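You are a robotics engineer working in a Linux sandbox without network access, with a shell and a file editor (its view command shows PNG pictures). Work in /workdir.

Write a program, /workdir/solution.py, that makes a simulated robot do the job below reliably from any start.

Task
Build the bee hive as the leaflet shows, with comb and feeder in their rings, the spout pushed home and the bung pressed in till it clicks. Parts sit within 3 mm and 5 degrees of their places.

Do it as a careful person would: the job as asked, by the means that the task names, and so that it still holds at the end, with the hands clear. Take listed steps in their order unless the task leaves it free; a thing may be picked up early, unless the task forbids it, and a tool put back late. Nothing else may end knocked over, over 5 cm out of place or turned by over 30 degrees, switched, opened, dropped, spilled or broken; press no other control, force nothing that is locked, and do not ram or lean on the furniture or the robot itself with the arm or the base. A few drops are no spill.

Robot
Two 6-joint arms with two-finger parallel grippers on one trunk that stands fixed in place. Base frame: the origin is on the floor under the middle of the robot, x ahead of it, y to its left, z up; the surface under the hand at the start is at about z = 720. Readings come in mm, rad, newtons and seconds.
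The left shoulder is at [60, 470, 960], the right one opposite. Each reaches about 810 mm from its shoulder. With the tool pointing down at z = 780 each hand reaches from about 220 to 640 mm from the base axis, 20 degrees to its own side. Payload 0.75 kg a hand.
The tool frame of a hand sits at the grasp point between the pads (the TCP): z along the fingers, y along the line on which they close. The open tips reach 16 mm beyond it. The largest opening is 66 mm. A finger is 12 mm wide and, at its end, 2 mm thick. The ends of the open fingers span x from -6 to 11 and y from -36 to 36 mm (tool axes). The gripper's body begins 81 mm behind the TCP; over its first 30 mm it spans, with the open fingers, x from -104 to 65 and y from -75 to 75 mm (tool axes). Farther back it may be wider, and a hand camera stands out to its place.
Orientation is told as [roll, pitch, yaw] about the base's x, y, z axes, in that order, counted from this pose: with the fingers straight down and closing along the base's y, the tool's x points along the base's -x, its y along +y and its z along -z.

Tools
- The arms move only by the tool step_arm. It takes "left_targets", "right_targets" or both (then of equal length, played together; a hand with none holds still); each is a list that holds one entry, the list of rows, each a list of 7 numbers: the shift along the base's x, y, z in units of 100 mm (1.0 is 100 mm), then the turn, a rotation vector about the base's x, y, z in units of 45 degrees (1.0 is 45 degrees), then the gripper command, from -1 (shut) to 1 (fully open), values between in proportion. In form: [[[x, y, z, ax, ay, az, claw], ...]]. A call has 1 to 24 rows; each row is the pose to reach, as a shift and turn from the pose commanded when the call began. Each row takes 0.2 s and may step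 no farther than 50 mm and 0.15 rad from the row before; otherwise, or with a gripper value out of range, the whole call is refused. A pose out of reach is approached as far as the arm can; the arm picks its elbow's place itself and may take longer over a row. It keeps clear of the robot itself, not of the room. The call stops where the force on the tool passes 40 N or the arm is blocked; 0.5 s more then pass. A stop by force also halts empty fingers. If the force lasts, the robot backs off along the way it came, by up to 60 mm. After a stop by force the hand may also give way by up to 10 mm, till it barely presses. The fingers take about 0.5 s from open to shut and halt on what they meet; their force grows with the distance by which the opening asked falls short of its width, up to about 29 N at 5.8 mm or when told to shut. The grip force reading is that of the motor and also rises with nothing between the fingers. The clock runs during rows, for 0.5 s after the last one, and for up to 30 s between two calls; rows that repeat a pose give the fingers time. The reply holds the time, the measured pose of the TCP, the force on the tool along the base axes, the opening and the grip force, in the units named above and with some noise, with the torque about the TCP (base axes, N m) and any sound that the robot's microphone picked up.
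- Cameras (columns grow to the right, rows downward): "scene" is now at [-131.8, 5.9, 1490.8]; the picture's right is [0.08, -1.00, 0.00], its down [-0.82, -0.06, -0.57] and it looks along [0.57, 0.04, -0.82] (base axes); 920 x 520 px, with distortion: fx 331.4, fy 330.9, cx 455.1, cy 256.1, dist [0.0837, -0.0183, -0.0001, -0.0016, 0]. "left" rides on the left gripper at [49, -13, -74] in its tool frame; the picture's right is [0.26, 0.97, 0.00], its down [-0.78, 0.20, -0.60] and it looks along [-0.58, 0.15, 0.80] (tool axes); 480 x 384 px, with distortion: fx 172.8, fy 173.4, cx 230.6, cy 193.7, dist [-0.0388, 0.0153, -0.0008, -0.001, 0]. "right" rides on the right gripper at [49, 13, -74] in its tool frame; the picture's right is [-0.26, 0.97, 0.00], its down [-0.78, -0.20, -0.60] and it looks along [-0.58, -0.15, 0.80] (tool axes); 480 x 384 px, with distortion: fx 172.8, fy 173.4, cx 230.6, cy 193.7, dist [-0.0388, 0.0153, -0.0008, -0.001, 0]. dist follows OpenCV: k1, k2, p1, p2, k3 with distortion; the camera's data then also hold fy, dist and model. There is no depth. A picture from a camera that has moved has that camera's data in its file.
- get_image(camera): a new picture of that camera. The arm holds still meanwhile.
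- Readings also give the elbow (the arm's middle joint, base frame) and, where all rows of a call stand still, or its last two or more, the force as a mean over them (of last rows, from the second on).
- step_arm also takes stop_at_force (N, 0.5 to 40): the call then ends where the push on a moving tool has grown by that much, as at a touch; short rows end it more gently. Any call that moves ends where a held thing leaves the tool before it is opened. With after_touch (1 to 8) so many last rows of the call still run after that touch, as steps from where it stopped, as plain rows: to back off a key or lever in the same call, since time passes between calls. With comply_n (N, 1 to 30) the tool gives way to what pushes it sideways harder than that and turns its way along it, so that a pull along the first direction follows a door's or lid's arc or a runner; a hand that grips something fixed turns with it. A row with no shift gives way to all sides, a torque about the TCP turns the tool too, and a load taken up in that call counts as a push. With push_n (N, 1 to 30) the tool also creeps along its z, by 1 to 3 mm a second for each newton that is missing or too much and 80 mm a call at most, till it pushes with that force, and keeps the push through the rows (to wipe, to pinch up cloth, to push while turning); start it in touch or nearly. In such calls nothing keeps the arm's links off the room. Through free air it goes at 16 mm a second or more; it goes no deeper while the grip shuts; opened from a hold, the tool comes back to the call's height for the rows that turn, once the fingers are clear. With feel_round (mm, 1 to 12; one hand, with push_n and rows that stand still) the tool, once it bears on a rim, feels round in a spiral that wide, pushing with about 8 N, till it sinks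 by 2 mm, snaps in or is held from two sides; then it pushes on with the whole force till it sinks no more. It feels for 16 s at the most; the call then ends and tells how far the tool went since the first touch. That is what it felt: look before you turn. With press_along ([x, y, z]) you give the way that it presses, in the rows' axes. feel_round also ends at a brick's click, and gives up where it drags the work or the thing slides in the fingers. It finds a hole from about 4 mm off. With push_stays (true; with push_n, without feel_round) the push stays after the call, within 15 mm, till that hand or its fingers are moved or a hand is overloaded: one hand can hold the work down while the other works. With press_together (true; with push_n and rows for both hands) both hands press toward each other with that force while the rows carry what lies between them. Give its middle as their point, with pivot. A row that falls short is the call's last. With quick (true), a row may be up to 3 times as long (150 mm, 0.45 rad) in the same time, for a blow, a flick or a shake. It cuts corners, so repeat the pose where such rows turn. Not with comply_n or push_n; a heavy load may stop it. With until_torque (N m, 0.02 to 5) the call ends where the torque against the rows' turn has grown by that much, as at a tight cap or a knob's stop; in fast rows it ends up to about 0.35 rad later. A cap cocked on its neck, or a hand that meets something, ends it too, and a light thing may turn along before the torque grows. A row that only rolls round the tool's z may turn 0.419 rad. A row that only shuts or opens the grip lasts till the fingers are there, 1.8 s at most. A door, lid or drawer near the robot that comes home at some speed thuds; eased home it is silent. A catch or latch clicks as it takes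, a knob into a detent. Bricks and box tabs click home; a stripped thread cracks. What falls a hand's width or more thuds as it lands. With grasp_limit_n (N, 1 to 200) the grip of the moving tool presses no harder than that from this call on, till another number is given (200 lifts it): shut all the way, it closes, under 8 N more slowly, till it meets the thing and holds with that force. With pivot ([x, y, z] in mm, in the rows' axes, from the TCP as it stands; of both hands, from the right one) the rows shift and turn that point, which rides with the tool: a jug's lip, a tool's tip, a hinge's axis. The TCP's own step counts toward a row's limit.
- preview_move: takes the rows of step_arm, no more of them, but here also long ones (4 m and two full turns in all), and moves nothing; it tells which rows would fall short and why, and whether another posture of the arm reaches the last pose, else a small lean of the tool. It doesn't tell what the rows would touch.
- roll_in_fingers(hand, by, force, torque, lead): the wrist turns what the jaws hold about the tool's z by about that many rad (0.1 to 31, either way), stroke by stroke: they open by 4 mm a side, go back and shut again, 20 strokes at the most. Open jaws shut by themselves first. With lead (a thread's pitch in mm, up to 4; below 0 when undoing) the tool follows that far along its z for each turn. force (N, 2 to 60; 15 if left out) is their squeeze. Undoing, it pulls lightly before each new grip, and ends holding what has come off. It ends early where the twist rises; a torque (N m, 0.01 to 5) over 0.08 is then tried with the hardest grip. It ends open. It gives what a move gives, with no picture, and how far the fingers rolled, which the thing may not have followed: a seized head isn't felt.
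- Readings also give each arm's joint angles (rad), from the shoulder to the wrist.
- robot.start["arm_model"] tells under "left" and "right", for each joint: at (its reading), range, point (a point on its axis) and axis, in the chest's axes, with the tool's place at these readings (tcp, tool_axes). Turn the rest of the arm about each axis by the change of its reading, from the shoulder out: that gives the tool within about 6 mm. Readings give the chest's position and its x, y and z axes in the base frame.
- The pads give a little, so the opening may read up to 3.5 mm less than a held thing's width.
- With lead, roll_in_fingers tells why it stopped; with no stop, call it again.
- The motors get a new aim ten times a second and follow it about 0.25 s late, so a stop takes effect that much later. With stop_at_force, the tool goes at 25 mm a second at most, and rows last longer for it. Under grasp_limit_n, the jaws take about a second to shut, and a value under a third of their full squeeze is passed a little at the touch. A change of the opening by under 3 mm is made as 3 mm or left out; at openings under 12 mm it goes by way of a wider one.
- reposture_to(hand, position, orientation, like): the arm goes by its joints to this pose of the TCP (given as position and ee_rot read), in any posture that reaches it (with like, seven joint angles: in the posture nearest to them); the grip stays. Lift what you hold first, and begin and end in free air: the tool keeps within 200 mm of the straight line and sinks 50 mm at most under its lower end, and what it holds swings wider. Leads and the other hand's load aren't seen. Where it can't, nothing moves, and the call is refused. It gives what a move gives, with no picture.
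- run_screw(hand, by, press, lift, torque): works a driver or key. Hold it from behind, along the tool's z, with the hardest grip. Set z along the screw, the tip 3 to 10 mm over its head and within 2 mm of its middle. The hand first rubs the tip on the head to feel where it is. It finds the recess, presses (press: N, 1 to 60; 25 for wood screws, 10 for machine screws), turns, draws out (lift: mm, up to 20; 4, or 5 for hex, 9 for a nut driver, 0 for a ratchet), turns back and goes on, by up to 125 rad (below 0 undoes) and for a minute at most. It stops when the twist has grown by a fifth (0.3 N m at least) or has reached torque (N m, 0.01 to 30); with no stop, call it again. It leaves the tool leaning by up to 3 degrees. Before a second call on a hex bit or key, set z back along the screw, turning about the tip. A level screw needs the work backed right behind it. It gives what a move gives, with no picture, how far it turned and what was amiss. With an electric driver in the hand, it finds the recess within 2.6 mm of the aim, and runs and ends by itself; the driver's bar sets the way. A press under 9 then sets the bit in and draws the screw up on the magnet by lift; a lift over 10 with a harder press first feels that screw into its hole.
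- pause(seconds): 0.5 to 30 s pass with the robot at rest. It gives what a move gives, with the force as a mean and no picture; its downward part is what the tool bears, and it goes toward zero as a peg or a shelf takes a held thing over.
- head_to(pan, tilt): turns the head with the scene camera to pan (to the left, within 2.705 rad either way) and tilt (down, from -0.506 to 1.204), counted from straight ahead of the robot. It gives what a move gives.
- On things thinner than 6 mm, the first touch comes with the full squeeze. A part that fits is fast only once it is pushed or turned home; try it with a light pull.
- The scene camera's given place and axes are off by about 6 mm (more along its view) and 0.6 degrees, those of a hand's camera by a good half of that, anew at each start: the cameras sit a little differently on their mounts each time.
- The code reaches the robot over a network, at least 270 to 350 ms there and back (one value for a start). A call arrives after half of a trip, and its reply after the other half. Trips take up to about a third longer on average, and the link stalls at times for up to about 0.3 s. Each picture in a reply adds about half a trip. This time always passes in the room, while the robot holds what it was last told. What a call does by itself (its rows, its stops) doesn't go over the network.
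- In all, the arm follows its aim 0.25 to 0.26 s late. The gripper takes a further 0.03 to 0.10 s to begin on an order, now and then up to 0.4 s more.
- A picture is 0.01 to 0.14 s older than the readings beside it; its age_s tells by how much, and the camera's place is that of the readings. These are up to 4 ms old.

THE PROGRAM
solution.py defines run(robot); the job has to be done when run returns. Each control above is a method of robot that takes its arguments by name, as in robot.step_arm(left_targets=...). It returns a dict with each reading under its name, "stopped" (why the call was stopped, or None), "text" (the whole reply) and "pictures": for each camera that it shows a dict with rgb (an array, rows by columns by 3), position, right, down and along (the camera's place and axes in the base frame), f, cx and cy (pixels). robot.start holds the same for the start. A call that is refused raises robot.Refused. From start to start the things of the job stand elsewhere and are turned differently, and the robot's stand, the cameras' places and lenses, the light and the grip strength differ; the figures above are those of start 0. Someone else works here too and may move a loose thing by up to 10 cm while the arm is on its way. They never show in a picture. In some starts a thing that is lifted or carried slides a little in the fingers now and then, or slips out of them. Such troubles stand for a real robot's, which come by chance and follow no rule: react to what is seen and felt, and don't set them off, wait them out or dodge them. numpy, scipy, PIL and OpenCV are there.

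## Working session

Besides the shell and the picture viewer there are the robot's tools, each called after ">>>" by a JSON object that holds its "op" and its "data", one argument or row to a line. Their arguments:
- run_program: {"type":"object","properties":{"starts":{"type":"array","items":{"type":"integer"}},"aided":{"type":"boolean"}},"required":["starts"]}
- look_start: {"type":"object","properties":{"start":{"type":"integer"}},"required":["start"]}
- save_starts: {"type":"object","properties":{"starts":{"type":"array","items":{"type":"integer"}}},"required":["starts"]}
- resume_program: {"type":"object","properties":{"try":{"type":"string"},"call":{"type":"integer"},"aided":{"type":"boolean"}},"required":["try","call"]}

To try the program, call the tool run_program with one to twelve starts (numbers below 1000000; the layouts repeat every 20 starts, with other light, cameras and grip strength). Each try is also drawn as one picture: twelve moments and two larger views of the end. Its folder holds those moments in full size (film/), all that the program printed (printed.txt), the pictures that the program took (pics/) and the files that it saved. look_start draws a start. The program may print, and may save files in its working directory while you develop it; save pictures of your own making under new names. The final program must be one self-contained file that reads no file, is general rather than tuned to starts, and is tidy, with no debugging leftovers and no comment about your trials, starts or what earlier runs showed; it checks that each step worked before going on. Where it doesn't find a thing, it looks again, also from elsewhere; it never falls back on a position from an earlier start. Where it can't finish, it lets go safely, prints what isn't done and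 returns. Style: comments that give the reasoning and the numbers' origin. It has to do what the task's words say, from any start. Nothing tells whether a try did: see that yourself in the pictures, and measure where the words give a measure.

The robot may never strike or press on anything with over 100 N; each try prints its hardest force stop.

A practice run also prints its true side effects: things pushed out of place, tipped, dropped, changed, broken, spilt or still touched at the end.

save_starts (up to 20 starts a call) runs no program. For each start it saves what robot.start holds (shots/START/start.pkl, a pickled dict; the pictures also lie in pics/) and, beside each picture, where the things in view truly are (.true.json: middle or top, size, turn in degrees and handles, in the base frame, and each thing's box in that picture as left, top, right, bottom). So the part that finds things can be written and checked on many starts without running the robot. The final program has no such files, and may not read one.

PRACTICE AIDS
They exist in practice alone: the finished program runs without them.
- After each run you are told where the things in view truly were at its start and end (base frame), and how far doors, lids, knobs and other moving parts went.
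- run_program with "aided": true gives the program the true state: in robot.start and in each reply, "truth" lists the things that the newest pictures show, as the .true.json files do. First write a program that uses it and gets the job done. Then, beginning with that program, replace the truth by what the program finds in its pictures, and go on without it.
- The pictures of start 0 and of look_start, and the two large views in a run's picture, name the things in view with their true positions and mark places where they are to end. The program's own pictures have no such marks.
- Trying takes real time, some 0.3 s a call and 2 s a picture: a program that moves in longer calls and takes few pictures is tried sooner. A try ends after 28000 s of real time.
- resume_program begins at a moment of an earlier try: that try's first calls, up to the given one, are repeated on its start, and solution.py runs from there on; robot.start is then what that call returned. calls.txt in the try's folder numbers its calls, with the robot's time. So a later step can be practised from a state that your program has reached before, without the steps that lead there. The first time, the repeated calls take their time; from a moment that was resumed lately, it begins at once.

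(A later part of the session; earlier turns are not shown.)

>>> {"op": "run_program", "data": {
  "starts": [3,7],
  "aided": true
}}

```text
start 3: the program ran to its end; ended at 332 s after 261 calls; force stops 0; side effects: none; picture: runs/005_start3/film.png
truly, at the start (base frame, mm): hive floor middle [496.0, -38.0, 738.0], turned -20.0 degrees; wax comb middle [564.0, 322.0, 744.0], turned -179.0 degrees; blue brood frame middle [440.0, 357.0, 763.0], turned -118.0 degrees; entrance spout middle [399.0, 191.0, 739.0], turned -90.0 degrees; green riser frame middle [561.0, 186.0, 756.0], turned -90.0 degrees; yellow honey frame middle [566.0, -228.0, 753.0], turned -90.0 degrees; yellow honey frame middle [410.0, -327.0, 753.0], turned -96.0 degrees; orange feeder middle [499.0, -491.0, 734.0], turned -118.0 degrees; hive lid middle [565.0, -388.0, 744.0], turned -90.0 degrees; cork bung middle [375.0, -82.0, 734.0], turned 140.0 degrees; brood board middle [486.0, 266.0, 735.0], turned -90.0 degrees; honey board middle [491.0, -307.0, 735.0], turned -90.0 degrees
truly, at the end (base frame, mm): hive floor middle [496.0, -38.0, 738.0], turned -20.0 degrees; wax comb middle [564.0, 322.0, 744.0], turned -179.0 degrees; blue brood frame middle [440.0, 357.0, 763.0], turned -118.0 degrees; entrance spout middle [399.0, 191.0, 739.0], turned -90.0 degrees; green riser frame middle [561.0, 186.0, 756.0], turned -90.0 degrees; yellow honey frame middle [566.0, -228.0, 753.0], turned -90.0 degrees; yellow honey frame middle [410.0, -327.0, 753.0], turned -96.0 degrees; orange feeder middle [499.0, -491.0, 734.0], turned -118.0 degrees; hive lid middle [565.0, -388.0, 744.0], turned -90.0 degrees; cork bung middle [375.0, -82.0, 734.0], turned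 140.0 degrees; corn mill crank middle [510.0, -729.0, 905.0], turned to -0.0 degrees (shut 0.0, open 360.0); honey board middle [491.0, -307.0, 735.0], turned -90.0 degrees; brood board middle [486.0, 266.0, 735.0], turned -90.0 degrees
truly, parts that move: corn mill crank turns from 0 (shut) to 360 (open) degrees: -0 at the start, -0 to -0 on the way, -0 at the end
, 0.967, 0.005]
right [0. 6. 0.] [-0.5 -0.6 -7.4] [-3.0, -1.8, 0.6] [0.449, 0.627, 0.0, 1.393, -0.012, 0.969, 0.009]
right [0. 8. 0.] [ 0.1  1.6 -5.8] [-3.5, -2.7, -0.1] [0.454, 0.627, 0.0, 1.386, -0.012, 0.97, 0.012]
right [ 0. 12.  0.] [-0.8  5.5 -5.1] [-2.6, -2.1, 0.5] [0.461, 0.63, 0.0, 1.381, -0.014, 0.974, 0.021]
right [ 0. 10.  0.] [-0.3  5.7 -6. ] [-1.1, -0.9, 0.0] [0.461, 0.632, 0.0, 1.377, -0.014, 0.974, 0.021]
right [0. 8. 0.] [-0.3  5.8 -6. ] [0.3, 0.5, 0.6] [0.461, 0.632, 0.0, 1.379, -0.014, 0.974, 0.021]
right [0. 6. 0.] [-0.3  5.8 -6.7] [1.7, 0.7, 1.4] [0.461, 0.632, 0.0, 1.381, -0.014, 0.972, 0.019]
right [0. 4. 0.] [-1.7  4.7 -8.6] [1.9, 2.5, 0.1] [0.461, 0.632, 0.0, 1.388, -0.014, 0.967, 0.016]
right [0. 2. 0.] [-1.5  2.5 -9.7] [2.7, 1.6, -1.3] [0.456, 0.632, 0.0, 1.391, -0.014, 0.967, 0.01]
right [0. 0. 0.] [ -1.2  -0.2 -10.2] [2.7, 2.4, 0.4] [0.45, 0.632, 0.0, 1.393, -0.012, 0.967, 0.005]
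right [ 0. -4.  0.] [ -2.9  -4.3 -13.7] [5.1, 2.3, -1.1] [0.445, 0.632, 0.0, 1.407, -0.012, 0.962, 0.0]
right [0. 0. 0.] [ -2.8  -4.3 -13.2] [-2.4, -0.6, -1.0] [0.445, 0.63, 0.0, 1.405, -0.01, 0.963, 0.0]
right [0. 0. 0.] [ -2.7  -4.4 -12.9] [-0.8, 0.2, -0.9] [0.445, 0.63, 0.0, 1.405, -0.01, 0.963, 0.0]
right [0. 0. 2.] [ -3.2  -4.6 -12.7] [-0.3, 0.2, -0.7] [0.445, 0.63, 0.0, 1.403, -0.01, 0.967, 0.0]
right [0. 0. 4.] [ -3.7  -4.8 -12.3] [-0.2, -0.5, -1.5] [0.445, 0.63, 0.0, 1.403, -0.01, 0.972, 0.0]
right [0. 0. 6.] [ -3.9  -4.9 -11.6] [-0.5, 0.5, -2.2] [0.445, 0.63, 0.0, 1.4, -0.01, 0.977, 0.0]
right [0. 0. 8.] [ -3.9  -4.8 -10.6] [0.7, 0.4, -1.6] [0.445, 0.628, 0.0, 1.4, -0.01, 0.979, 0.0]
right [ 0.  0. 12.] [-3.6 -4.6 -7.2] [1.3, -0.5, -1.8] [0.445, 0.623, 0.0, 1.396, -0.01, 0.99, 0.0]
right [ 0.  0. 10.] [-3.4 -4.7 -6.4] [2.7, 1.0, -2.2] [0.445, 0.623, 0.0, 1.395, -0.01, 0.99, 0.0]
right [0. 0. 8.] [-2.5 -3.8 -5.9] [2.3, 0.3, -0.8] [0.445, 0.621, 0.0, 1.395, -0.01, 0.983, 0.0]
right [0. 0. 6.] [-1.3 -3.7 -5.8] [1.6, 1.1, -1.1] [0.445, 0.621, 0.0, 1.395, -0.01, 0.979, 0.0]
right [0. 0. 4.] [-0.9 -3.5 -5.6] [1.6, -1.5, -0.6] [0.445, 0.621, 0.0, 1.395, -0.01, 0.977, 0.0]
right [0. 0. 2.] [ 0.2 -3.  -5.4] [0.4, 0.8, 0.7] [0.445, 0.621, 0.0, 1.395, -0.01, 0.97, 0.0]
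right [0. 0. 0.] [ 0.8 -2.3 -5.2] [0.7, 0.6, 0.1] [0.445, 0.621, 0.0, 1.396, -0.01, 0.965, 0.0]
right [ 0.  0. -4.] [ 1.2 -2.  -6.1] [-1.0, 0.2, 0.8] [0.445, 0.621, 0.0, 1.4, -0.01, 0.953, 0.0]
right [0. 0. 0.] [ 0.5 -2.6 -6.6] [2.1, 0.3, 0.6] [0.445, 0.621, 0.0, 1.401, -0.01, 0.958, 0.0]

start 7: the program ran to its end; ended at 344 s after 260 calls; force stops 0; side effects: none; picture: runs/005_start7/film.png
truly, at the start (base frame, mm): hive floor middle [507.0, -41.0, 738.0], turned 29.0 degrees; wax comb middle [603.0, 289.0, 744.0], turned 19.0 degrees; blue brood frame middle [395.0, 275.0, 763.0], turned -60.0 degrees; entrance spout middle [414.0, 150.0, 739.0], turned -87.0 degrees; green riser frame middle [576.0, 154.0, 756.0], turned -87.0 degrees; yellow honey frame middle [570.0, -235.0, 753.0], turned -90.0 degrees; yellow honey frame middle [412.0, -395.0, 753.0], turned -90.0 degrees; orange feeder middle [345.0, -194.0, 742.0], turned 92.0 degrees; hive lid middle [570.0, -395.0, 744.0], turned -90.0 degrees; cork bung middle [310.0, -392.0, 734.0], turned -150.0 degrees; honey board middle [495.0, -315.0, 735.0], turned -90.0 degrees; brood board middle [497.0, 230.0, 735.0], turned -87.0 degrees
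truly, at the end (base frame, mm): hive floor middle [507.0, -41.0, 738.0], turned 29.0 degrees; wax comb middle [603.0, 289.0, 744.0], turned 19.0 degrees; blue brood frame middle [395.0, 275.0, 763.0], turned -60.0 degrees; entrance spout middle [414.0, 150.0, 739.0], turned -87.0 degrees; green riser frame middle [576.0, 154.0, 756.0], turned -87.0 degrees; yellow honey frame middle [570.0, -235.0, 753.0], turned -90.0 degrees; yellow honey frame middle [412.0, -395.0, 753.0], turned -90.0 degrees; orange feeder middle [345.0, -194.0, 742.0], turned 92.0 degrees; hive lid middle [570.0, -395.0, 744.0], turned -90.0 degrees; cork bung middle [310.0, -392.0, 734.0], turned -150.0 degrees; corn mill crank middle [510.0, -729.0, 905.0], turned to -0.0 degrees (shut 0.0, open 360.0); honey board middle [495.0, -315.0, 735.0], turned -90.0 degrees; brood board middle [497.0, 230.0, 735.0], turned -87.0 degrees
truly, parts that move: corn mill crank turns from 0 (shut) to 360 (open) degrees: -0 at the start, -0 to -0 on the way, -0 at the end
  3.1 -7.9] [-3.3, -1.7, -0.6] [0.433, 0.639, 0.0, 1.37, 0.017, 0.995, 0.0]
right [0. 8. 0.] [-0.9  4.4 -5.8] [-2.8, -2.1, -0.1] [0.435, 0.639, 0.0, 1.363, 0.016, 0.997, 0.002]
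right [ 0. 12.  0.] [-0.3  8.8 -4.3] [-3.9, -3.2, 0.4] [0.442, 0.642, 0.0, 1.353, 0.016, 1.0, 0.009]
right [ 0. 10.  0.] [-0.1  8.9 -4. ] [-3.2, -1.5, 0.1] [0.442, 0.642, 0.0, 1.351, 0.016, 1.0, 0.009]
right [0. 8. 0.] [ 0.2  9.1 -4. ] [-0.7, 0.6, 0.4] [0.443, 0.642, 0.0, 1.351, 0.016, 1.0, 0.009]
right [0. 6. 0.] [ 0.3  9.1 -4. ] [-0.6, 0.5, 1.7] [0.442, 0.642, 0.0, 1.351, 0.016, 0.998, 0.009]
right [0. 4. 0.] [ 0.1  7.8 -5.4] [2.3, 1.3, -0.5] [0.44, 0.642, 0.0, 1.356, 0.016, 0.995, 0.005]
right [0. 2. 0.] [ 0.4  5.8 -6.3] [1.7, 0.0, 0.6] [0.436, 0.642, 0.0, 1.358, 0.016, 0.995, 0.002]
right [0. 0. 0.] [-0.7  3.6 -8. ] [2.8, 2.4, -0.7] [0.433, 0.642, 0.0, 1.365, 0.016, 0.993, -0.002]
right [ 0. -4.  0.] [ -1.5  -0.9 -11.3] [4.1, 2.9, -0.8] [0.426, 0.642, 0.0, 1.377, 0.017, 0.988, -0.009]
right [0. 0. 0.] [ -1.4  -1.4 -11.3] [0.4, -0.5, -1.1] [0.426, 0.642, 0.0, 1.377, 0.017, 0.988, -0.01]
right [0. 0. 0.] [ -1.3  -1.4 -11.2] [0.2, -0.5, -1.3] [0.426, 0.642, 0.0, 1.377, 0.017, 0.988, -0.01]
right [0. 0. 2.] [ -2.   -1.4 -11.1] [0.6, 0.7, -1.4] [0.426, 0.641, 0.0, 1.377, 0.017, 0.99, -0.01]
right [0. 0. 4.] [ -2.7  -1.8 -10.9] [-0.4, -1.3, -1.1] [0.426, 0.641, 0.0, 1.377, 0.017, 0.997, -0.01]
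right [0. 0. 6.] [ -3.4  -2.  -10.3] [-0.5, 0.7, -1.4] [0.426, 0.641, 0.0, 1.375, 0.017, 1.002, -0.01]
right [0. 0. 8.] [-3.7 -2.1 -9.9] [0.8, -1.0, -1.6] [0.426, 0.641, 0.0, 1.374, 0.017, 1.005, -0.01]
right [ 0.  0. 12.] [-4.2 -2.3 -7.4] [0.5, -0.7, -1.9] [0.426, 0.637, 0.0, 1.372, 0.017, 1.014, -0.01]
right [ 0.  0. 10.] [-3.5 -1.7 -6. ] [0.2, -0.6, -1.6] [0.426, 0.635, 0.0, 1.368, 0.017, 1.018, -0.01]
right [0. 0. 8.] [-2.1 -1.4 -5.5] [-0.5, -0.6, -0.5] [0.426, 0.635, 0.0, 1.367, 0.017, 1.011, -0.01]
right [0. 0. 6.] [-1.3 -0.8 -5.1] [-0.6, -0.8, 0.0] [0.426, 0.635, 0.0, 1.367, 0.017, 1.007, -0.01]
right [0. 0. 4.] [-0.1 -0.2 -4.7] [1.4, 1.1, -0.4] [0.426, 0.635, 0.0, 1.367, 0.017, 1.002, -0.01]
right [0. 0. 2.] [ 0.6  0.  -4.5] [0.6, 0.9, -0.3] [0.426, 0.635, 0.0, 1.367, 0.017, 0.997, -0.009]
right [0. 0. 0.] [ 1.   0.2 -4.5] [-0.1, -0.4, 0.8] [0.426, 0.635, 0.0, 1.367, 0.017, 0.995, -0.009]
right [ 0.  0. -4.] [ 2.7  1.2 -4.5] [1.3, 0.5, 2.2] [0.426, 0.635, 0.0, 1.368, 0.017, 0.983, -0.009]
right [0. 0. 0.] [ 2.   0.5 -5.1] [1.3, -0.3, 0.2] [0.426, 0.635, 0.0, 1.368, 0.017, 0.986, -0.009]
```

```bash
cd /workdir/dev; cat > e1.py <<'E'
from vis0 import *
from show import *
from g2 import frame
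import sys
pg=dict(px=53.5,pr=4,ph=11,pt=2.4,i=44.5)
P={'blue':dict(h=60,b=0,**pg),'gree':dict(h=45,b=5,cr=30,**pg),'yell':dict(h=40,b=5,rr=22,ri=19.5,rh=3,sl=34.5,**pg)}
for run in sys.argv[1:]:
    L=load(run); out=[]
    for i,e in enumerate(L):
        n,c,yaw=e['tag']; par=P[n[:4]]; v=View(e['pic']); W=T_of(Rz(yaw),(c[0],c[1],728)); T=inv(v.T)@W
        E,B=frame(par,inv(T)[:3,3]); T,sc=coarse(v,T,E,B); T=refine(v,T,E,B)[0]; E,B=frame(par,inv(T)[:3,3]); T,inl,rms=refine(v,T,E,B,(3,2,1.5,1.5))
        h=e['cam']; st=e['state']
        out.append(dict(h=h,obj=(n,tuple(c)),W=W,T=T,inl=inl,rms=rms,cam=v.T,p=np.array(st[h+'_position']),rpy=np.array(st[h+'_ee_rot']),q=q6(st,h),small=e.get('small'),want=e.get('want'),F=st[h+'_wrist_force']))
    pickle.dump(out,open(f'e1_{run}.pkl','wb'))
    print(run,np.round([o['inl'] for o in out],2))
E
python3 e1.py 005_start3 005_start7
cat > e2.py <<'E'
from vis0 import *
from scipy.optimize import least_squares
np.set_printoptions(precision=2,suppress=True,linewidth=170)
def frames(h,q):
    sg=-1 if h=='left' else 1
    A=rz(sg*q[0]); B=A@ry(q[1]); e=SH[h]+B@np.array([60.,0,300]); C=B@ry(q[2]); w=e+C[:,2]*L2; D=C@rz(sg*q[3]); R=D@ry(q[4])@rz(sg*q[5])
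    return [(SH[h],sg*np.array([0,0,1.])),(SH[h],A[:,1]),(e,A[:,1]),(w,sg*C[:,2]),(w,D[:,1]),(w,sg*R[:,2])],e,w,R
def grav(h,q):
    ax,e,w,R=frames(h,q)
    M=[(1,.8,(SH[h]+e)/2+0),(2,.7,(e+w)/2),(5,.9,w+R@np.array([0,0,75]))]
    return np.array([sum(m*np.cross(c-o,[0,0,-9.81e-3])@a for k,m,c in M if k>=j) for j,(o,a) in enumerate(ax)])
for run in ('005_start3','005_start7'):
  D=pickle.load(open(f'e1_{run}.pkl','rb'))
  for h in SH:
    S=[d for d in D if d['h']==h and d['inl']>.6]
    for d in S:
        d['Tt']=T_of(R_of(d['rpy']),d['p'])
    X0=[inv(d['Tt'])@d['cam'] for d in S]; print('cam in tool spread',np.std([x[:3,3] for x in X0],0)); X=T_of(X0[0][:3,:3],np.mean([x[:3,3] for x in X0],0))
    for d in S:
        Tt=d['cam']@inv(X); d['qq']=ik(h,Tt[:3,3],Tt[:3,:3]); d['g']=grav(h,d['qq'])
    big=[d for d in S if d['small'] is None]; objs=sorted({d['obj'] for d in S})
    def res(x,S,mode):
        r=[]
        for d in S:
            q=d['qq']+x[:6]/57.3
            if mode>=1: q=q+x[12:18]*d['g']/57.3
            if mode>=2: q=q+x[18:24]*np.tanh(d['g']/.05)/57.3
            if mode>=3: q=q+x[24:30]*(d['qq']-np.array([.4,.6,1.3,0,1.2,0]))/57.3
            p,R=fk(h,q); C=T_of(R,p)@X@T_of(rot(x[9:12]/57.3),x[6:9]); k=30+3*objs.index(d['obj'])
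            W=d['W']@T_of(Rz(x[k+2]),[x[k],x[k+1],0]); Tp=C@d['T']
            r.append(np.r_[Tp[:3,3]-W[:3,3],np.degrees(rotvec(Tp[:3,:3]@W[:3,:3].T))*2])
        return np.array(r)
    for mode in (0,1,2,3):
        pri=np.r_[[.1]*6,[.2]*3,[1]*3,[.1]*18,[2]*6]
        r=least_squares(lambda x:np.r_[res(x,big,mode).ravel(),x*pri],np.zeros(36),loss='soft_l1'); x=r.x
        print(run,h,mode,len(big),'rms',np.sqrt((res(x,big,mode)**2).mean(0)),'off',x[:6],'cam',x[6:12]); 
        if mode: print('      comp',x[12:18],'lash',x[18:24],'gain',x[24:30])
    if run.endswith('3'):
        sm=[d for d in S if d['small'] is not None]; print(res(x,sm,3).std(0))
E
python3 e2.py
```

```text
005_start3 [0.88 0.83 0.85 0.89 0.86 0.78 0.81 0.84 0.85 0.81 0.87 0.87 0.85 0.82 0.87 0.91 0.91 0.85 0.85 0.88 0.8  0.75 0.89 0.76 0.87 0.78 0.68 0.83 0.89
 0.87 0.86 0.86 0.88 0.9  0.89 0.88 0.85 0.87 0.89 0.83 0.84 0.85 0.84 0.87 0.86 0.86 0.89 0.86 0.86 0.86 0.85 0.87 0.85 0.87 0.89 0.84 0.82 0.89
 0.66 0.79 0.81 0.84 0.82 0.82 0.81 0.81 0.84 0.8  0.77 0.8  0.79 0.8  0.81 0.85 0.84 0.78 0.82 0.79 0.75 0.75 0.8  0.82 0.77 0.87 0.84 0.83 0.83
 0.82 0.82 0.81 0.79 0.78 0.82 0.81 0.8  0.78 0.81 0.82 0.82 0.79 0.82 0.83 0.82 0.83 0.81 0.81 0.81 0.83 0.84 0.84 0.81 0.82]
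005_start7 [0.88 0.9  0.89 0.94 0.93 0.96 0.92 0.89 0.92 0.89 0.93 0.97 0.96 0.91 0.91 0.94 0.95 0.94 0.84 0.93 0.87 0.86 0.88 0.92 0.93 0.93 0.86 0.87 0.88
 0.89 0.92 0.89 0.9  0.89 0.88 0.89 0.85 0.88 0.86 0.85 0.84 0.87 0.89 0.88 0.91 0.89 0.91 0.88 0.9  0.89 0.9  0.91 0.9  0.89 0.87 0.89 0.79 0.89
 0.86 0.82 0.86 0.9  0.85 0.83 0.84 0.85 0.88 0.89 0.88 0.85 0.87 0.79 0.84 0.78 0.84 0.85 0.85 0.87 0.83 0.86 0.91 0.82 0.86 0.83 0.83 0.84 0.86
 0.86 0.87 0.8  0.78 0.82 0.84 0.8  0.82 0.81 0.85 0.82 0.84 0.83 0.84 0.84 0.81 0.84 0.86 0.84 0.84 0.84 0.84 0.86 0.83 0.85]
cam in tool spread [0.45 0.38 0.28]Traceback (most recent call last):
  File "/workdir/dev/e2.py", line 20, in <module>
    Tt=d['cam']@inv(X); d['qq']=ik(h,Tt[:3,3],Tt[:3,:3]); d['g']=grav(h,d['qq'])
                                                                 ~~~~^^^^^^^^^^^
  File "/workdir/dev/e2.py", line 9, in grav
    ax,e,w,R=frames(h,q)
             ~~~~~~^^^^^
  File "/workdir/dev/e2.py", line 6, in frames
    A=rz(sg*q[0]); B=A@ry(q[1]); e=SH[h]+B@np.array([60.,0,300]); C=B@ry(q[2]); w=e+C[:,2]*L2; D=C@rz(sg*q[3]); R=D@ry(q[4])@rz(sg*q[5])
            ~^^^
TypeError: 'NoneType' object is not subscriptable
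```

```bash
cd /workdir/dev; python3 - <<'E'
s=open('e2.py').read()
s=s.replace("big=[d for d in S if d['small'] is None]","print(X[:3])\n    big=[d for d in S if d['small'] is None]").replace("d['qq']=ik(h,Tt[:3,3],Tt[:3,:3]); d['g']=grav(h,d['qq'])","d['qq']=ik(h,Tt[:3,3],Tt[:3,:3])\n        if d['qq'] is None: d['qq']=d['q']; print('none',d['q'])\n        d['g']=grav(h,d['qq'])")
open('e2.py','w').write(s)
E
python3 e2.py
```

```text
cam in tool spread [0.45 0.38 0.28]
none [ 0.49  1.17  0.26  0.03  1.73 -0.92]
[[  0.26  -0.78  -0.58  48.24]
 [  0.97   0.21   0.15 -13.41]
 [ -0.    -0.6    0.8  -74.54]]
005_start3 left 0 28 rms [0.61 0.33 0.86 0.4  0.72 0.29] off [-0.28 -0.17  0.37  0.78 -0.77  1.68] cam [-0.48 -0.39  0.24  0.32  0.05  0.04]
005_start3 left 1 28 rms [0.6  0.3  0.83 0.41 0.73 0.24] off [-0.3  -0.59  0.37  0.82 -0.78  1.67] cam [-0.58 -0.81  0.99  0.35  0.06  0.05]
      comp [0.   0.03 0.05 0.39 0.23 0.  ] lash [-0. -0. -0.  0.  0. -0.] gain [ 0. -0. -0. -0. -0. -0.]
005_start3 left 2 28 rms [0.6  0.31 0.83 0.41 0.72 0.24] off [-0.3  -0.3   0.19  0.82 -0.78  1.67] cam [-0.57 -0.82  0.99  0.35  0.06  0.05]
      comp [ 0.    0.03  0.05  0.35  0.34 -0.  ] lash [ 0.   -0.3   0.19  0.01 -0.03 -0.  ] gain [-0. -0.  0.  0. -0. -0.]
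005_start3 left 3 28 rms [0.64 0.31 0.73 0.39 0.72 0.31] off [-0.3  -0.73  0.89  0.85 -0.85  1.62] cam [-0.55 -0.67  0.71  0.35  0.06  0.05]
      comp [-0.    0.14 -0.33  0.46  0.57  0.  ] lash [ 0.   -0.73  0.89  0.01 -0.08  0.  ] gain [ 0.05 -0.88 -0.45  0.09 -0.25  0.02]
[0.09 0.15 0.09 0.17 0.08 0.07]
cam in tool spread [0.49 0.34 0.26]
[[ -0.26  -0.78  -0.58  47.93]
 [  0.97  -0.2   -0.15  13.27]
 [  0.    -0.6    0.8  -73.95]]
005_start3 right 0 28 rms [0.98 0.86 1.03 0.75 0.82 0.12] off [ 0.4  -0.01  0.41 -1.   -2.    2.17] cam [-0.38  1.81  2.76  0.1  -0.08 -0.02]
005_start3 right 1 28 rms [1.01 0.95 1.15 0.7  0.8  0.17] off [ 0.53 -0.74  0.39 -0.99 -2.14  2.23] cam [-0.54  1.04  3.37  0.08 -0.06  0.  ]
      comp [-0.    0.03  0.19  0.91 -0.45  0.  ] lash [ 0. -0. -0. -0. -0.  0.] gain [ 0. -0. -0.  0. -0.  0.]
005_start3 right 2 28 rms [1.   0.96 1.13 0.69 0.77 0.15] off [ 0.53 -0.4   0.29 -0.96 -2.16  2.21] cam [-0.48  1.05  3.35  0.03 -0.06 -0.  ]
      comp [ 0.    0.04  0.15  0.82  0.6  -0.  ] lash [ 0.   -0.4   0.29  0.02 -0.18 -0.  ] gain [ 0.  0.  0. -0. -0. -0.]
005_start3 right 3 28 rms [0.79 0.63 1.09 0.72 0.79 0.29] off [ 0.55 -0.97  1.62 -0.95 -2.    2.06] cam [-0.48  0.52  3.95  0.03 -0.05  0.01]
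      comp [-0.    0.16 -0.59  1.21  1.8   0.  ] lash [-0.   -0.97  1.62 -0.01 -0.13 -0.  ] gain [ 0.49 -0.71 -0.45  0.25  0.34  0.07]
[0.12 0.11 0.13 0.2  0.15 0.08]
cam in tool spread [0.32 0.41 0.31]
[[  0.26  -0.78  -0.58  48.74]
 [  0.97   0.21   0.15 -13.3 ]
 [  0.    -0.6    0.8  -74.46]]
005_start7 left 0 28 rms [0.22 0.15 0.22 0.38 0.3  0.09] off [ 0.8   0.12  0.08 -2.31 -0.64 -4.51] cam [ 3.82  3.16 -5.2  -0.19  0.17  0.04]
005_start7 left 1 28 rms [0.21 0.15 0.21 0.38 0.3  0.09] off [ 0.8   0.04  0.23 -2.3  -0.63 -4.51] cam [ 3.81  3.08 -5.07 -0.18  0.18  0.05]
      comp [-0.    0.01 -0.04  0.07  0.06 -0.  ] lash [-0. -0.  0. -0. -0.  0.] gain [ 0.  0.  0.  0.  0. -0.]
005_start7 left 2 28 rms [0.2  0.16 0.21 0.38 0.3  0.09] off [ 0.8   0.01  0.12 -2.3  -0.63 -4.51] cam [ 3.83  3.08 -5.07 -0.18  0.17  0.04]
      comp [-0.    0.01 -0.04 -0.05  0.07  0.  ] lash [ 0.    0.02  0.12  0.03 -0.   -0.  ] gain [ 0.  0. -0.  0. -0. -0.]
005_start7 left 3 28 rms [0.17 0.16 0.19 0.39 0.3  0.09] off [ 0.79 -0.17  0.1  -2.3  -0.6  -4.5 ] cam [ 3.8   2.89 -4.65 -0.17  0.18  0.05]
      comp [ 0.    0.05 -0.03 -0.23  0.27  0.  ] lash [ 0.   -0.17  0.1   0.04  0.01 -0.  ] gain [ 0.03  0.01  0.18 -0.11  0.18  0.  ]
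cam in tool spread [0.31 0.47 0.26]
[[ -0.26  -0.78  -0.58  48.08]
 [  0.97  -0.21  -0.15  12.54]
 [ -0.    -0.6    0.8  -73.96]]
005_start7 right 0 28 rms [0.34 0.32 0.41 0.47 0.94 0.13] off [ 0.43  0.11 -0.07 -0.91 -0.07 -1.58] cam [-2.23 -0.46 -1.32  0.15  0.09  0.14]
005_start7 right 1 28 rms [0.26 0.32 0.43 0.48 0.94 0.14] off [ 0.44 -0.13 -0.08 -0.91 -0.15 -1.57] cam [-2.21 -0.59 -1.09  0.17  0.08  0.13]
      comp [-0.    0.01  0.05  0.15 -0.16 -0.  ] lash [ 0.  0.  0. -0.  0. -0.] gain [ 0.  0.  0. -0. -0. -0.]
005_start7 right 2 28 rms [0.27 0.31 0.43 0.47 0.93 0.13] off [ 0.44 -0.05 -0.05 -0.91 -0.16 -1.57] cam [-2.19 -0.56 -1.12  0.16  0.08  0.13]
      comp [ 0.    0.01  0.06  0.23  0.07 -0.  ] lash [-0.   -0.05 -0.05 -0.02 -0.05 -0.  ] gain [-0. -0.  0.  0. -0.  0.]
005_start7 right 3 28 rms [0.27 0.27 0.34 0.48 0.9  0.21] off [ 0.43 -0.17  0.37 -0.89 -0.15 -1.56] cam [-2.07 -0.57 -1.09  0.19  0.06  0.11]
      comp [-0.    0.04 -0.17  0.47  0.18  0.  ] lash [ 0.   -0.17  0.37 -0.03 -0.05 -0.  ] gain [ 0.17 -0.23 -0.19  0.2  -0.07  0.07]
```

```bash
cd /workdir; cat > dev/p4.py <<'E'
def run(robot):
    np.set_printoptions(precision=1,suppress=True,linewidth=170)
    b = Bot(robot); log=[]
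    b.goto('left',[300,450,1050],R0)
    for h,p,R in (('right',[400,-20,900],Rz(53)@Ry(-20)@R0),('right',[400,-350,850],Rz(20)@R0),('left',[400,20,850],Rz(-53)@Ry(-15)@R0)):
        if h=='left': b.goto('right',[300,-450,1050],R0)
        b.goto(h,p,R,hold=2); q0=ik(h,np.array(p,float),R); C=[fk(h,q0)]
        def send(cs,tag):
            p0,Ra=C[0]; P=[fk(h,q0+c) for c in cs]
            rows=[[float(v) for v in list((p-p0)/100)+list(rotvec(R@Ra.T)/(np.pi/4))+[1]] for p,R in P]
            b.last=robot.step_arm(**{h+'_targets':[rows]}); C[0]=P[-1]
            q=ik(h,*b.pose(h))-q0; log.append((h,tag,cs[-1],q,b.last['t'],b.last[h+'_wrist_force']))
            print(h,tag,cs[-1]*1e3,q*1e3,(q-cs[-1])*1e3); return q
        sg=np.array([1,1,-1,1,1,1.]); c=0
        for d in [10]*5+[0,0]+[-10]*8+[0]+[5]*10+[2]*3+[-60,0,60,0]:
            c+=d; send([sg*c*1e-3],'step')
        b.last=robot.pause(seconds=5); print('after pause',(ik(h,*b.pose(h))-q0)*1e3)
        D=np.array([6,18,-12,3,3,3])*1e-3
        for name,seq in (('d1',[1.6,-1.4,1.2,-1.1,1,-.9,.8,-.6,.4,0]),('d2',[1.5,1.5,-1.3,-1.3,1.1,1.1,-.9,-.9,.7,.7,-.5,-.5,0])):
            for st in (50,-50):
                send([sg*st*1e-3]*2,'away'); send([0*D]*2+[D*k for k in seq],name)
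    pickle.dump(log,open('fr.pkl','wb'))
E
cat dev/kin.py dev/bot.py dev/p4.py > solution.py
```

```text
(no output)
```

>>> {"op": "run_program", "data": {
  "starts": [3,8]
}}

```text
start 3: the program ran to its end; ended at 188 s after 131 calls; force stops 0; side effects: none; picture: runs/006_start3/film.png
truly, at the start (base frame, mm): hive floor middle [496.0, -38.0, 738.0], turned -20.0 degrees; wax comb middle [564.0, 322.0, 744.0], turned -179.0 degrees; blue brood frame middle [440.0, 357.0, 763.0], turned -118.0 degrees; entrance spout middle [399.0, 191.0, 739.0], turned -90.0 degrees; green riser frame middle [561.0, 186.0, 756.0], turned -90.0 degrees; yellow honey frame middle [566.0, -228.0, 753.0], turned -90.0 degrees; yellow honey frame middle [410.0, -327.0, 753.0], turned -96.0 degrees; orange feeder middle [499.0, -491.0, 734.0], turned -118.0 degrees; hive lid middle [565.0, -388.0, 744.0], turned -90.0 degrees; cork bung middle [375.0, -82.0, 734.0], turned 140.0 degrees; brood board middle [486.0, 266.0, 735.0], turned -90.0 degrees; honey board middle [491.0, -307.0, 735.0], turned -90.0 degrees
truly, at the end (base frame, mm): hive floor middle [496.0, -38.0, 738.0], turned -20.0 degrees; wax comb middle [564.0, 322.0, 744.0], turned -179.0 degrees; blue brood frame middle [440.0, 357.0, 763.0], turned -118.0 degrees; entrance spout middle [399.0, 191.0, 739.0], turned -90.0 degrees; green riser frame middle [561.0, 186.0, 756.0], turned -90.0 degrees; yellow honey frame middle [566.0, -228.0, 753.0], turned -90.0 degrees; yellow honey frame middle [410.0, -327.0, 753.0], turned -96.0 degrees; orange feeder middle [499.0, -491.0, 734.0], turned -118.0 degrees; hive lid middle [565.0, -388.0, 744.0], turned -90.0 degrees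; cork bung middle [375.0, -82.0, 734.0], turned 140.0 degrees; brood board middle [486.0, 266.0, 735.0], turned -90.0 degrees; honey board middle [491.0, -307.0, 735.0], turned -90.0 degrees; corn mill crank middle [510.0, -729.0, 905.0], turned to -0.0 degrees (shut 0.0, open 360.0); bee hive leaflet middle [806.0, -2.0, 853.0], turned -94.0 degrees
truly, parts that move: corn mill crank turns from 0 (shut) to 360 (open) degrees: -0 at the start, -0 to -0 on the way, -0 at the end
. -10. -10. -10.] [-19.6  -8.9  34.4  -8.7 -19.  -22.3] [ -9.6   1.1  24.4   1.3  -9.  -12.3]
left step [-5. -5.  5. -5. -5. -5.] [-12.8 -10.7  34.8  -5.1 -19.4 -16. ] [ -7.8  -5.7  29.8  -0.1 -14.4 -11. ]
left step [ 0.  0. -0.  0.  0.  0.] [ -6.9  -7.1  31.4  -1.3 -17.5 -10.8] [ -6.9  -7.1  31.4  -1.3 -17.5 -10.8]
left step [ 5.  5. -5.  5.  5.  5.] [ -1.2  -3.   27.    2.  -13.3   4.4] [ -6.2  -8.   32.   -3.  -18.3  -0.6]
left step [ 10.  10. -10.  10.  10.  10.] [ 3.2  0.4 21.7  7.5 -8.4  7.3] [ -6.8  -9.6  31.7  -2.5 -18.4  -2.7]
left step [ 15.  15. -15.  15.  15.  15.] [ 4.6 10.1 12.7 15.1  2.9  7.1] [-10.4  -4.9  27.7   0.1 -12.1  -7.9]
left step [ 20.  20. -20.  20.  20.  20.] [11.9 11.6 12.7 18.7  0.2 13.9] [ -8.1  -8.4  32.7  -1.3 -19.8  -6.1]
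left step [ 22.  22. -22.  22.  22.  22.] [14.1 12.9 12.1 17.5  2.3 18.7] [ -7.9  -9.1  34.1  -4.5 -19.7  -3.3]
left step [ 24.  24. -24.  24.  24.  24.] [17.5 15.3 11.5 21.3  2.5 20.8] [ -6.5  -8.7  35.5  -2.7 -21.5  -3.2]
left step [ 26.  26. -26.  26.  26.  26.] [17.7 19.5  5.8 24.5  8.8 21.1] [ -8.3  -6.5  31.8  -1.5 -17.2  -4.9]
left step [-34. -34.  34. -34. -34. -34.] [-41.   -8.4  41.6 -22.6 -38.8 -42.6] [-7.  25.6  7.6 11.4 -4.8 -8.6]
left step [-34. -34.  34. -34. -34. -34.] [-41.  -11.4  47.8 -25.2 -46.1 -43.6] [ -7.   22.6  13.8   8.8 -12.1  -9.6]
left step [ 26.  26. -26.  26.  26.  26.] [24.6 12.5 16.  23.   4.7 18.9] [ -1.4 -13.5  42.   -3.  -21.3  -7.1]
left step [ 26.  26. -26.  26.  26.  26.] [25.2 14.2 14.8 22.2  3.1 21.9] [ -0.8 -11.8  40.8  -3.8 -22.9  -4.1]
after pause [24.5 15.4 12.4 24.9  3.3 19.6]
left away [ 50.  50. -50.  50.  50.  50.] [ 43.9  41.3 -15.   48.4  31.8  42.5] [ -6.1  -8.7  35.   -1.6 -18.2  -7.5]
left d1 [ 0.  0. -0.  0.  0.  0.] [ -2.3   6.8  23.8   0.7 -13.8  -2.6] [ -2.3   6.8  23.8   0.7 -13.8  -2.6]
left away [-50. -50.  50. -50. -50. -50.] [-55.8 -28.2  67.1 -41.9 -66.4 -54.9] [ -5.8  21.8  17.1   8.1 -16.4  -4.9]
left d1 [ 0.  0. -0.  0.  0.  0.] [-3.   9.7 23.9 -0.  -8.9  0. ] [-3.   9.7 23.9 -0.  -8.9  0. ]
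left away [ 50.  50. -50.  50.  50.  50.] [ 47.9  41.5 -12.   51.9  28.5  41.3] [ -2.1  -8.5  38.    1.9 -21.5  -8.7]
left d2 [ 0.  0. -0.  0.  0.  0.] [ -1.9   9.   26.7   2.5 -12.9  -1.4] [ -1.9   9.   26.7   2.5 -12.9  -1.4]
left away [-50. -50.  50. -50. -50. -50.] [-52.9 -33.2  70.9 -43.1 -62.1 -51.5] [ -2.9  16.8  20.9   6.9 -12.1  -1.5]
left d2 [ 0.  0. -0.  0.  0.  0.] [ -5.4   6.5  27.5   1.6 -18.2  -6.3] [ -5.4   6.5  27.5   1.6 -18.2  -6.3]

start 8: the program ran to its end; ended at 196 s after 131 calls; force stops 0; side effects: none; picture: runs/006_start8/film.png
truly, at the start (base frame, mm): hive floor middle [511.0, -92.0, 738.0], turned 154.0 degrees; wax comb middle [570.0, 260.0, 744.0], turned -120.0 degrees; blue brood frame middle [396.0, 310.0, 763.0], turned 171.0 degrees; entrance spout middle [390.0, 149.0, 739.0], turned -99.0 degrees; green riser frame middle [553.0, 141.0, 756.0], turned 161.0 degrees; yellow honey frame middle [571.0, -332.0, 753.0], turned -88.0 degrees; yellow honey frame middle [420.0, -498.0, 753.0], turned -88.0 degrees; orange feeder middle [678.0, -165.0, 734.0], turned 82.0 degrees; hive lid middle [586.0, -553.0, 744.0], turned 3.0 degrees; cork bung middle [329.0, -109.0, 734.0], turned -179.0 degrees; brood board middle [488.0, 211.0, 735.0], turned -99.0 degrees; honey board middle [499.0, -415.0, 735.0], turned -88.0 degrees
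truly, at the end (base frame, mm): hive floor middle [511.0, -92.0, 738.0], turned 154.0 degrees; wax comb middle [570.0, 260.0, 744.0], turned -120.0 degrees; blue brood frame middle [396.0, 310.0, 763.0], turned 171.0 degrees; entrance spout middle [390.0, 149.0, 739.0], turned -99.0 degrees; green riser frame middle [553.0, 141.0, 756.0], turned 161.0 degrees; yellow honey frame middle [571.0, -332.0, 753.0], turned -88.0 degrees; yellow honey frame middle [420.0, -498.0, 753.0], turned -88.0 degrees; orange feeder middle [678.0, -165.0, 734.0], turned 82.0 degrees; hive lid middle [586.0, -553.0, 744.0], turned 3.0 degrees; cork bung middle [329.0, -109.0, 734.0], turned -179.0 degrees; brood board middle [488.0, 211.0, 735.0], turned -99.0 degrees; honey board middle [499.0, -415.0, 735.0], turned -88.0 degrees; corn mill crank middle [510.0, -779.0, 905.0], turned to -0.0 degrees (shut 0.0, open 360.0); bee hive leaflet middle [831.0, -43.0, 853.0], turned -91.0 degrees
truly, parts that move: corn mill crank turns from 0 (shut) to 360 (open) degrees: -0 at the start, -0 to -0 on the way, -0 at the end
10. -10.  10. -10. -10. -10.] [-10.7   4.6  30.2 -12.3 -24.2  -9.5] [ -0.7  14.6  20.2  -2.3 -14.2   0.5]
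left step [-5. -5.  5. -5. -5. -5.] [ -8.2   4.9  24.8  -7.9 -21.1  -9.8] [ -3.2   9.9  19.8  -2.9 -16.1  -4.8]
left step [ 0.  0. -0.  0.  0.  0.] [ -1.2   5.6  21.6  -2.8 -18.5   2.5] [ -1.2   5.6  21.6  -2.8 -18.5   2.5]
left step [ 5.  5. -5.  5.  5.  5.] [ 5.3 11.4 13.  -1.7 -8.6  6.2] [  0.3   6.4  18.   -6.7 -13.6   1.2]
left step [ 10.  10. -10.  10.  10.  10.] [ 8.1 18.1  5.1  9.9 -2.4  6.7] [ -1.9   8.1  15.1  -0.1 -12.4  -3.3]
left step [ 15.  15. -15.  15.  15.  15.] [14.8 19.6  2.8 11.1  1.2 14.5] [ -0.2   4.6  17.8  -3.9 -13.8  -0.5]
left step [ 20.  20. -20.  20.  20.  20.] [17.3 26.7 -4.7 17.8  9.4 18. ] [ -2.7   6.7  15.3  -2.2 -10.6  -2. ]
left step [ 22.  22. -22.  22.  22.  22.] [19.5 27.7 -5.6 18.5 10.2 23.6] [ -2.5   5.7  16.4  -3.5 -11.8   1.6]
left step [ 24.  24. -24.  24.  24.  24.] [ 21.   31.3 -11.5  19.2  18.4  25.8] [-3.   7.3 12.5 -4.8 -5.6  1.8]
left step [ 26.  26. -26.  26.  26.  26.] [ 23.4  33.3 -14.3  19.3  17.2  25.1] [-2.6  7.3 11.7 -6.7 -8.8 -0.9]
left step [-34. -34.  34. -34. -34. -34.] [-36.5   2.5  31.  -26.7 -34.7 -29.1] [-2.5 36.5 -3.   7.3 -0.7  4.9]
left step [-34. -34.  34. -34. -34. -34.] [-36.8  -1.2  37.4 -27.4 -40.7 -33.5] [-2.8 32.8  3.4  6.6 -6.7  0.5]
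left step [ 26.  26. -26.  26.  26.  26.] [29.9 36.3 -9.  20.3  8.8 25.8] [  3.9  10.3  17.   -5.7 -17.2  -0.2]
left step [ 26.  26. -26.  26.  26.  26.] [ 29.6  38.7 -13.5  21.3  10.9  25.9] [  3.6  12.7  12.5  -4.7 -15.1  -0.1]
after pause [ 29.3  39.5 -15.   21.3   9.6  25.6]
left away [ 50.  50. -50.  50.  50.  50.] [ 50.6  56.6 -33.3  47.3  38.6  48. ] [  0.6   6.6  16.7  -2.7 -11.4  -2. ]
left d1 [ 0.  0. -0.  0.  0.  0.] [ 3.9 25.8  7.4 -0.6 -3.3  2.2] [ 3.9 25.8  7.4 -0.6 -3.3  2.2]
left away [-50. -50.  50. -50. -50. -50.] [-50.5 -24.3  61.1 -43.1 -56.8 -45.6] [-0.5 25.7 11.1  6.9 -6.8  4.4]
left d1 [ 0.  0. -0.  0.  0.  0.] [  4.4  15.2  15.2   0.5 -16.7   2. ] [  4.4  15.2  15.2   0.5 -16.7   2. ]
left away [ 50.  50. -50.  50.  50.  50.] [ 52.6  56.3 -33.1  47.3  38.6  48.1] [  2.6   6.3  16.9  -2.7 -11.4  -1.9]
left d2 [ 0.  0. -0.  0.  0.  0.] [  3.2  17.4  20.3   0.9 -18.8   4.5] [  3.2  17.4  20.3   0.9 -18.8   4.5]
left away [-50. -50.  50. -50. -50. -50.] [-47.9 -20.9  58.5 -41.7 -59.3 -42.9] [ 2.1 29.1  8.5  8.3 -9.3  7.1]
left d2 [ 0.  0. -0.  0.  0.  0.] [  2.2  22.1   6.7  -3.3 -11.1   0.3] [  2.2  22.1   6.7  -3.3 -11.1   0.3]
```

```bash
cd /workdir/dev; cat > plot.py <<'E'
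import cv2,numpy as np
def plot(series,w=420,h=300,title='',dots=True):
    im=np.full((h,w,3),255,np.uint8); X=np.concatenate([s[0] for s in series]); Y=np.concatenate([s[1] for s in series])
    x0,x1,y0,y1=X.min(),X.max()+1e-9,Y.min(),Y.max()+1e-9
    f=lambda x,y:(int(40+(x-x0)/(x1-x0)*(w-50)),int(h-20-(y-y0)/(y1-y0)*(h-45)))
    cols=[(200,0,0),(0,0,220),(0,150,0),(150,0,150),(0,140,200),(0,0,0),(150,150,0)]
    for y in np.linspace(y0,y1,5): cv2.line(im,f(x0,y),f(x1,y),(225,)*3); cv2.putText(im,'%.1f'%y,(0,f(x0,y)[1]),0,.35,(0,0,0))
    for x in np.linspace(x0,x1,5): cv2.putText(im,'%.0f'%x,(f(x,y0)[0]-10,h-5),0,.35,(0,0,0))
    for k,(x,y) in enumerate(series):
        P=[f(a,b) for a,b in zip(x,y)]
        for a,b in zip(P,P[1:]): cv2.line(im,a,b,cols[k%7],1,cv2.LINE_AA)
        if dots:
            for a in P: cv2.circle(im,a,2,cols[k%7],-1)
    cv2.putText(im,title,(45,14),0,.45,(0,0,0)); return im
E
python3 - <<'E'
import pickle,numpy as np
from plot import *; from show import grid
ims=[]
for run in ('006_start3','006_start8'):
    L=pickle.load(open(f'../runs/{run}/fr.pkl','rb')); n=len(L)//3
    for j in (0,1,2,4):
        S=[]
        for k in range(3):
            l=[e for e in L[k*n:(k+1)*n] if e[1]=='step']
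            S.append((np.array([e[2][j] for e in l])*1e3,np.array([e[3][j] for e in l])*1e3))
        ims.append(plot(S,title=f'{run} q{j+1}'))
grid(ims,4)
E
head -45 ../runs/006_start3/printed.txt
```

```text
right step [ 10.  10. -10.  10.  10.  10.] [ -0.5   1.8  11.3  29.8   6.1 -14.1] [-10.5  -8.2  21.3  19.8  -3.9 -24.1]
right step [ 20.  20. -20.  20.  20.  20.] [ 7.9 12.9 -2.1 39.  20.  -2.7] [-12.1  -7.1  17.9  19.   -0.  -22.7]
right step [ 30.  30. -30.  30.  30.  30.] [ 18.1  22.9 -12.6  47.6  32.9   5.3] [-11.9  -7.1  17.4  17.6   2.9 -24.7]
right step [ 40.  40. -40.  40.  40.  40.] [ 27.   29.8 -16.8  59.8  36.2  15.4] [-13.  -10.2  23.2  19.8  -3.8 -24.6]
right step [ 50.  50. -50.  50.  50.  50.] [ 40.2  42.  -27.   64.2  47.7  33.1] [ -9.8  -8.   23.   14.2  -2.3 -16.9]
right step [ 50.  50. -50.  50.  50.  50.] [ 40.5  42.5 -28.2  64.1  48.4  33.4] [ -9.5  -7.5  21.8  14.1  -1.6 -16.6]
right step [ 50.  50. -50.  50.  50.  50.] [ 40.6  42.7 -28.7  64.1  48.6  33.5] [ -9.4  -7.3  21.3  14.1  -1.4 -16.5]
right step [ 40.  40. -40.  40.  40.  40.] [ 40.7  43.2 -29.7  61.1  42.4  32. ] [ 0.7  3.2 10.3 21.1  2.4 -8. ]
right step [ 30.  30. -30.  30.  30.  30.] [ 27.2  42.6 -20.9  59.4  31.    8. ] [ -2.8  12.6   9.1  29.4   1.  -22. ]
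right step [ 20.  20. -20.  20.  20.  20.] [ 18.7  39.9 -15.1  44.3  25.6   0.9] [ -1.3  19.9   4.9  24.3   5.6 -19.1]
right step [ 10.  10. -10.  10.  10.  10.] [ 9.1 31.  -7.6 36.  15.6 -8.4] [ -0.9  21.    2.4  26.    5.6 -18.4]
right step [ 0.  0. -0.  0.  0.  0.] [ -0.6  18.5   6.5  26.9   1.3 -17.2] [ -0.6  18.5   6.5  26.9   1.3 -17.2]
right step [-10. -10.  10. -10. -10. -10.] [-11.2  12.7   9.1  15.   -0.5 -26.5] [ -1.2  22.7  -0.9  25.    9.5 -16.5]
right step [-20. -20.  20. -20. -20. -20.] [-22.3   1.8  18.7   8.3 -11.4 -37.5] [ -2.3  21.8  -1.3  28.3   8.6 -17.5]
right step [-30. -30.  30. -30. -30. -30.] [-32.   -7.6  28.5  -2.8 -21.4 -49.9] [ -2.   22.4  -1.5  27.2   8.6 -19.9]
right step [-30. -30.  30. -30. -30. -30.] [-33.9  -8.4  31.4  -0.9 -25.5 -54.7] [ -3.9  21.6   1.4  29.1   4.5 -24.7]
right step [-25. -25.  25. -25. -25. -25.] [-33.6 -10.7  36.1   0.1 -20.9 -53.3] [ -8.6  14.3  11.1  25.1   4.1 -28.3]
right step [-20. -20.  20. -20. -20. -20.] [-32.1  -9.6  33.3  -1.3 -13.  -47.4] [-12.1  10.4  13.3  18.7   7.  -27.4]
right step [-15. -15.  15. -15. -15. -15.] [-29.  -11.2  33.1   8.6 -13.8 -44. ] [-14.    3.8  18.1  23.6   1.2 -29. ]
right step [-10. -10.  10. -10. -10. -10.] [-22.5 -11.2  29.8   9.5  -8.4 -35.6] [-12.5  -1.2  19.8  19.5   1.6 -25.6]
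right step [-5. -5.  5. -5. -5. -5.] [-18.9  -9.8  20.8  13.5  -1.8 -30. ] [-13.9  -4.8  15.8  18.5   3.2 -25. ]
right step [ 0.  0. -0.  0.  0.  0.] [-12.3 -10.4  22.8  18.   -4.1 -22.8] [-12.3 -10.4  22.8  18.   -4.1 -22.8]
right step [ 5.  5. -5.  5.  5.  5.] [ -7.6   1.7   7.7  23.7  11.9 -17. ] [-12.6  -3.3  12.7  18.7   6.9 -22. ]
right step [ 10.  10. -10.  10.  10.  10.] [-1.7  2.3  6.8 27.2 12.1 -9.6] [-11.7  -7.7  16.8  17.2   2.1 -19.6]
right step [ 15.  15. -15.  15.  15.  15.] [ 4.6  7.4  6.  34.1 12.4 -3.1] [-10.4  -7.6  21.   19.1  -2.6 -18.1]
right step [ 20.  20. -20.  20.  20.  20.] [ 8.  12.7 -0.8 37.8 20.7  0.9] [-12.   -7.3  19.2  17.8   0.7 -19.1]
right step [ 22.  22. -22.  22.  22.  22.] [10.3 13.2 -0.3 37.  19.7  3.6] [-11.7  -8.8  21.7  15.   -2.3 -18.4]
right step [ 24.  24. -24.  24.  24.  24.] [11.8 13.6 -1.5 43.6 20.2  4.9] [-12.2 -10.4  22.5  19.6  -3.8 -19.1]
right step [ 26.  26. -26.  26.  26.  26.] [13.4 17.7 -1.4 44.9 22.8  7.7] [-12.6  -8.3  24.6  18.9  -3.2 -18.3]
right step [-34. -34.  34. -34. -34. -34.] [-36.4 -10.1  36.4  -8.2 -27.1 -48.7] [ -2.4  23.9   2.4  25.8   6.9 -14.7]
right step [-34. -34.  34. -34. -34. -34.] [-37.7 -11.1  38.3  -9.4 -28.1 -51. ] [ -3.7  22.9   4.3  24.6   5.9 -17. ]
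right step [ 26.  26. -26.  26.  26.  26.] [23.1 13.7  7.6 40.4 15.1  6. ] [ -2.9 -12.3  33.6  14.4 -10.9 -20. ]
right step [ 26.  26. -26.  26.  26.  26.] [22.9 15.   5.5 42.6 16.8  5.5] [ -3.1 -11.   31.5  16.6  -9.2 -20.5]
after pause [23.7 16.4  3.7 41.5 16.2  8.8]
right away [ 50.  50. -50.  50.  50.  50.] [ 45.6  40.6 -19.5  66.2  41.4  33.9] [ -4.4  -9.4  30.5  16.2  -8.6 -16.1]
right d1 [ 0.  0. -0.  0.  0.  0.] [ -3.5  11.8  12.7  22.5  -0.1 -19.1] [ -3.5  11.8  12.7  22.5  -0.1 -19.1]
right away [-50. -50.  50. -50. -50. -50.] [-59.  -37.6  63.  -18.4 -47.2 -78.5] [ -9.   12.4  13.   31.6   2.8 -28.5]
right d1 [ 0.  0. -0.  0.  0.  0.] [ -7.9   2.2  15.5  23.4   5.6 -21.9] [ -7.9   2.2  15.5  23.4   5.6 -21.9]
right away [ 50.  50. -50.  50.  50.  50.] [ 46.4  38.8 -22.1  65.2  42.7  36.2] [ -3.6 -11.2  27.9  15.2  -7.3 -13.8]
right d2 [ 0.  0. -0.  0.  0.  0.] [ -7.2   6.2  13.3  21.5   1.9 -22. ] [ -7.2   6.2  13.3  21.5   1.9 -22. ]
right away [-50. -50.  50. -50. -50. -50.] [-54.1 -27.   52.3 -26.2 -47.1 -66. ] [ -4.1  23.    2.3  23.8   2.9 -16. ]
right d2 [ 0.  0. -0.  0.  0.  0.] [ -9.2   8.9  11.1  22.1  -0.7 -20.5] [ -9.2   8.9  11.1  22.1  -0.7 -20.5]
right step [ 10.  10. -10.  10.  10.  10.] [  8.6 -22.1  -1.9   7.6  22.    7.1] [ -1.4 -32.1   8.1  -2.4  12.   -2.9]
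right step [ 20.  20. -20.  20.  20.  20.] [ 16.9 -22.8  -2.9  20.2  28.4  18.8] [ -3.1 -42.8  17.1   0.2   8.4  -1.2]
right step [ 30.  30. -30.  30.  30.  30.] [ 32.4 -10.3 -14.9  26.9  39.6  31.5] [  2.4 -40.3  15.1  -3.1   9.6   1.5]
```

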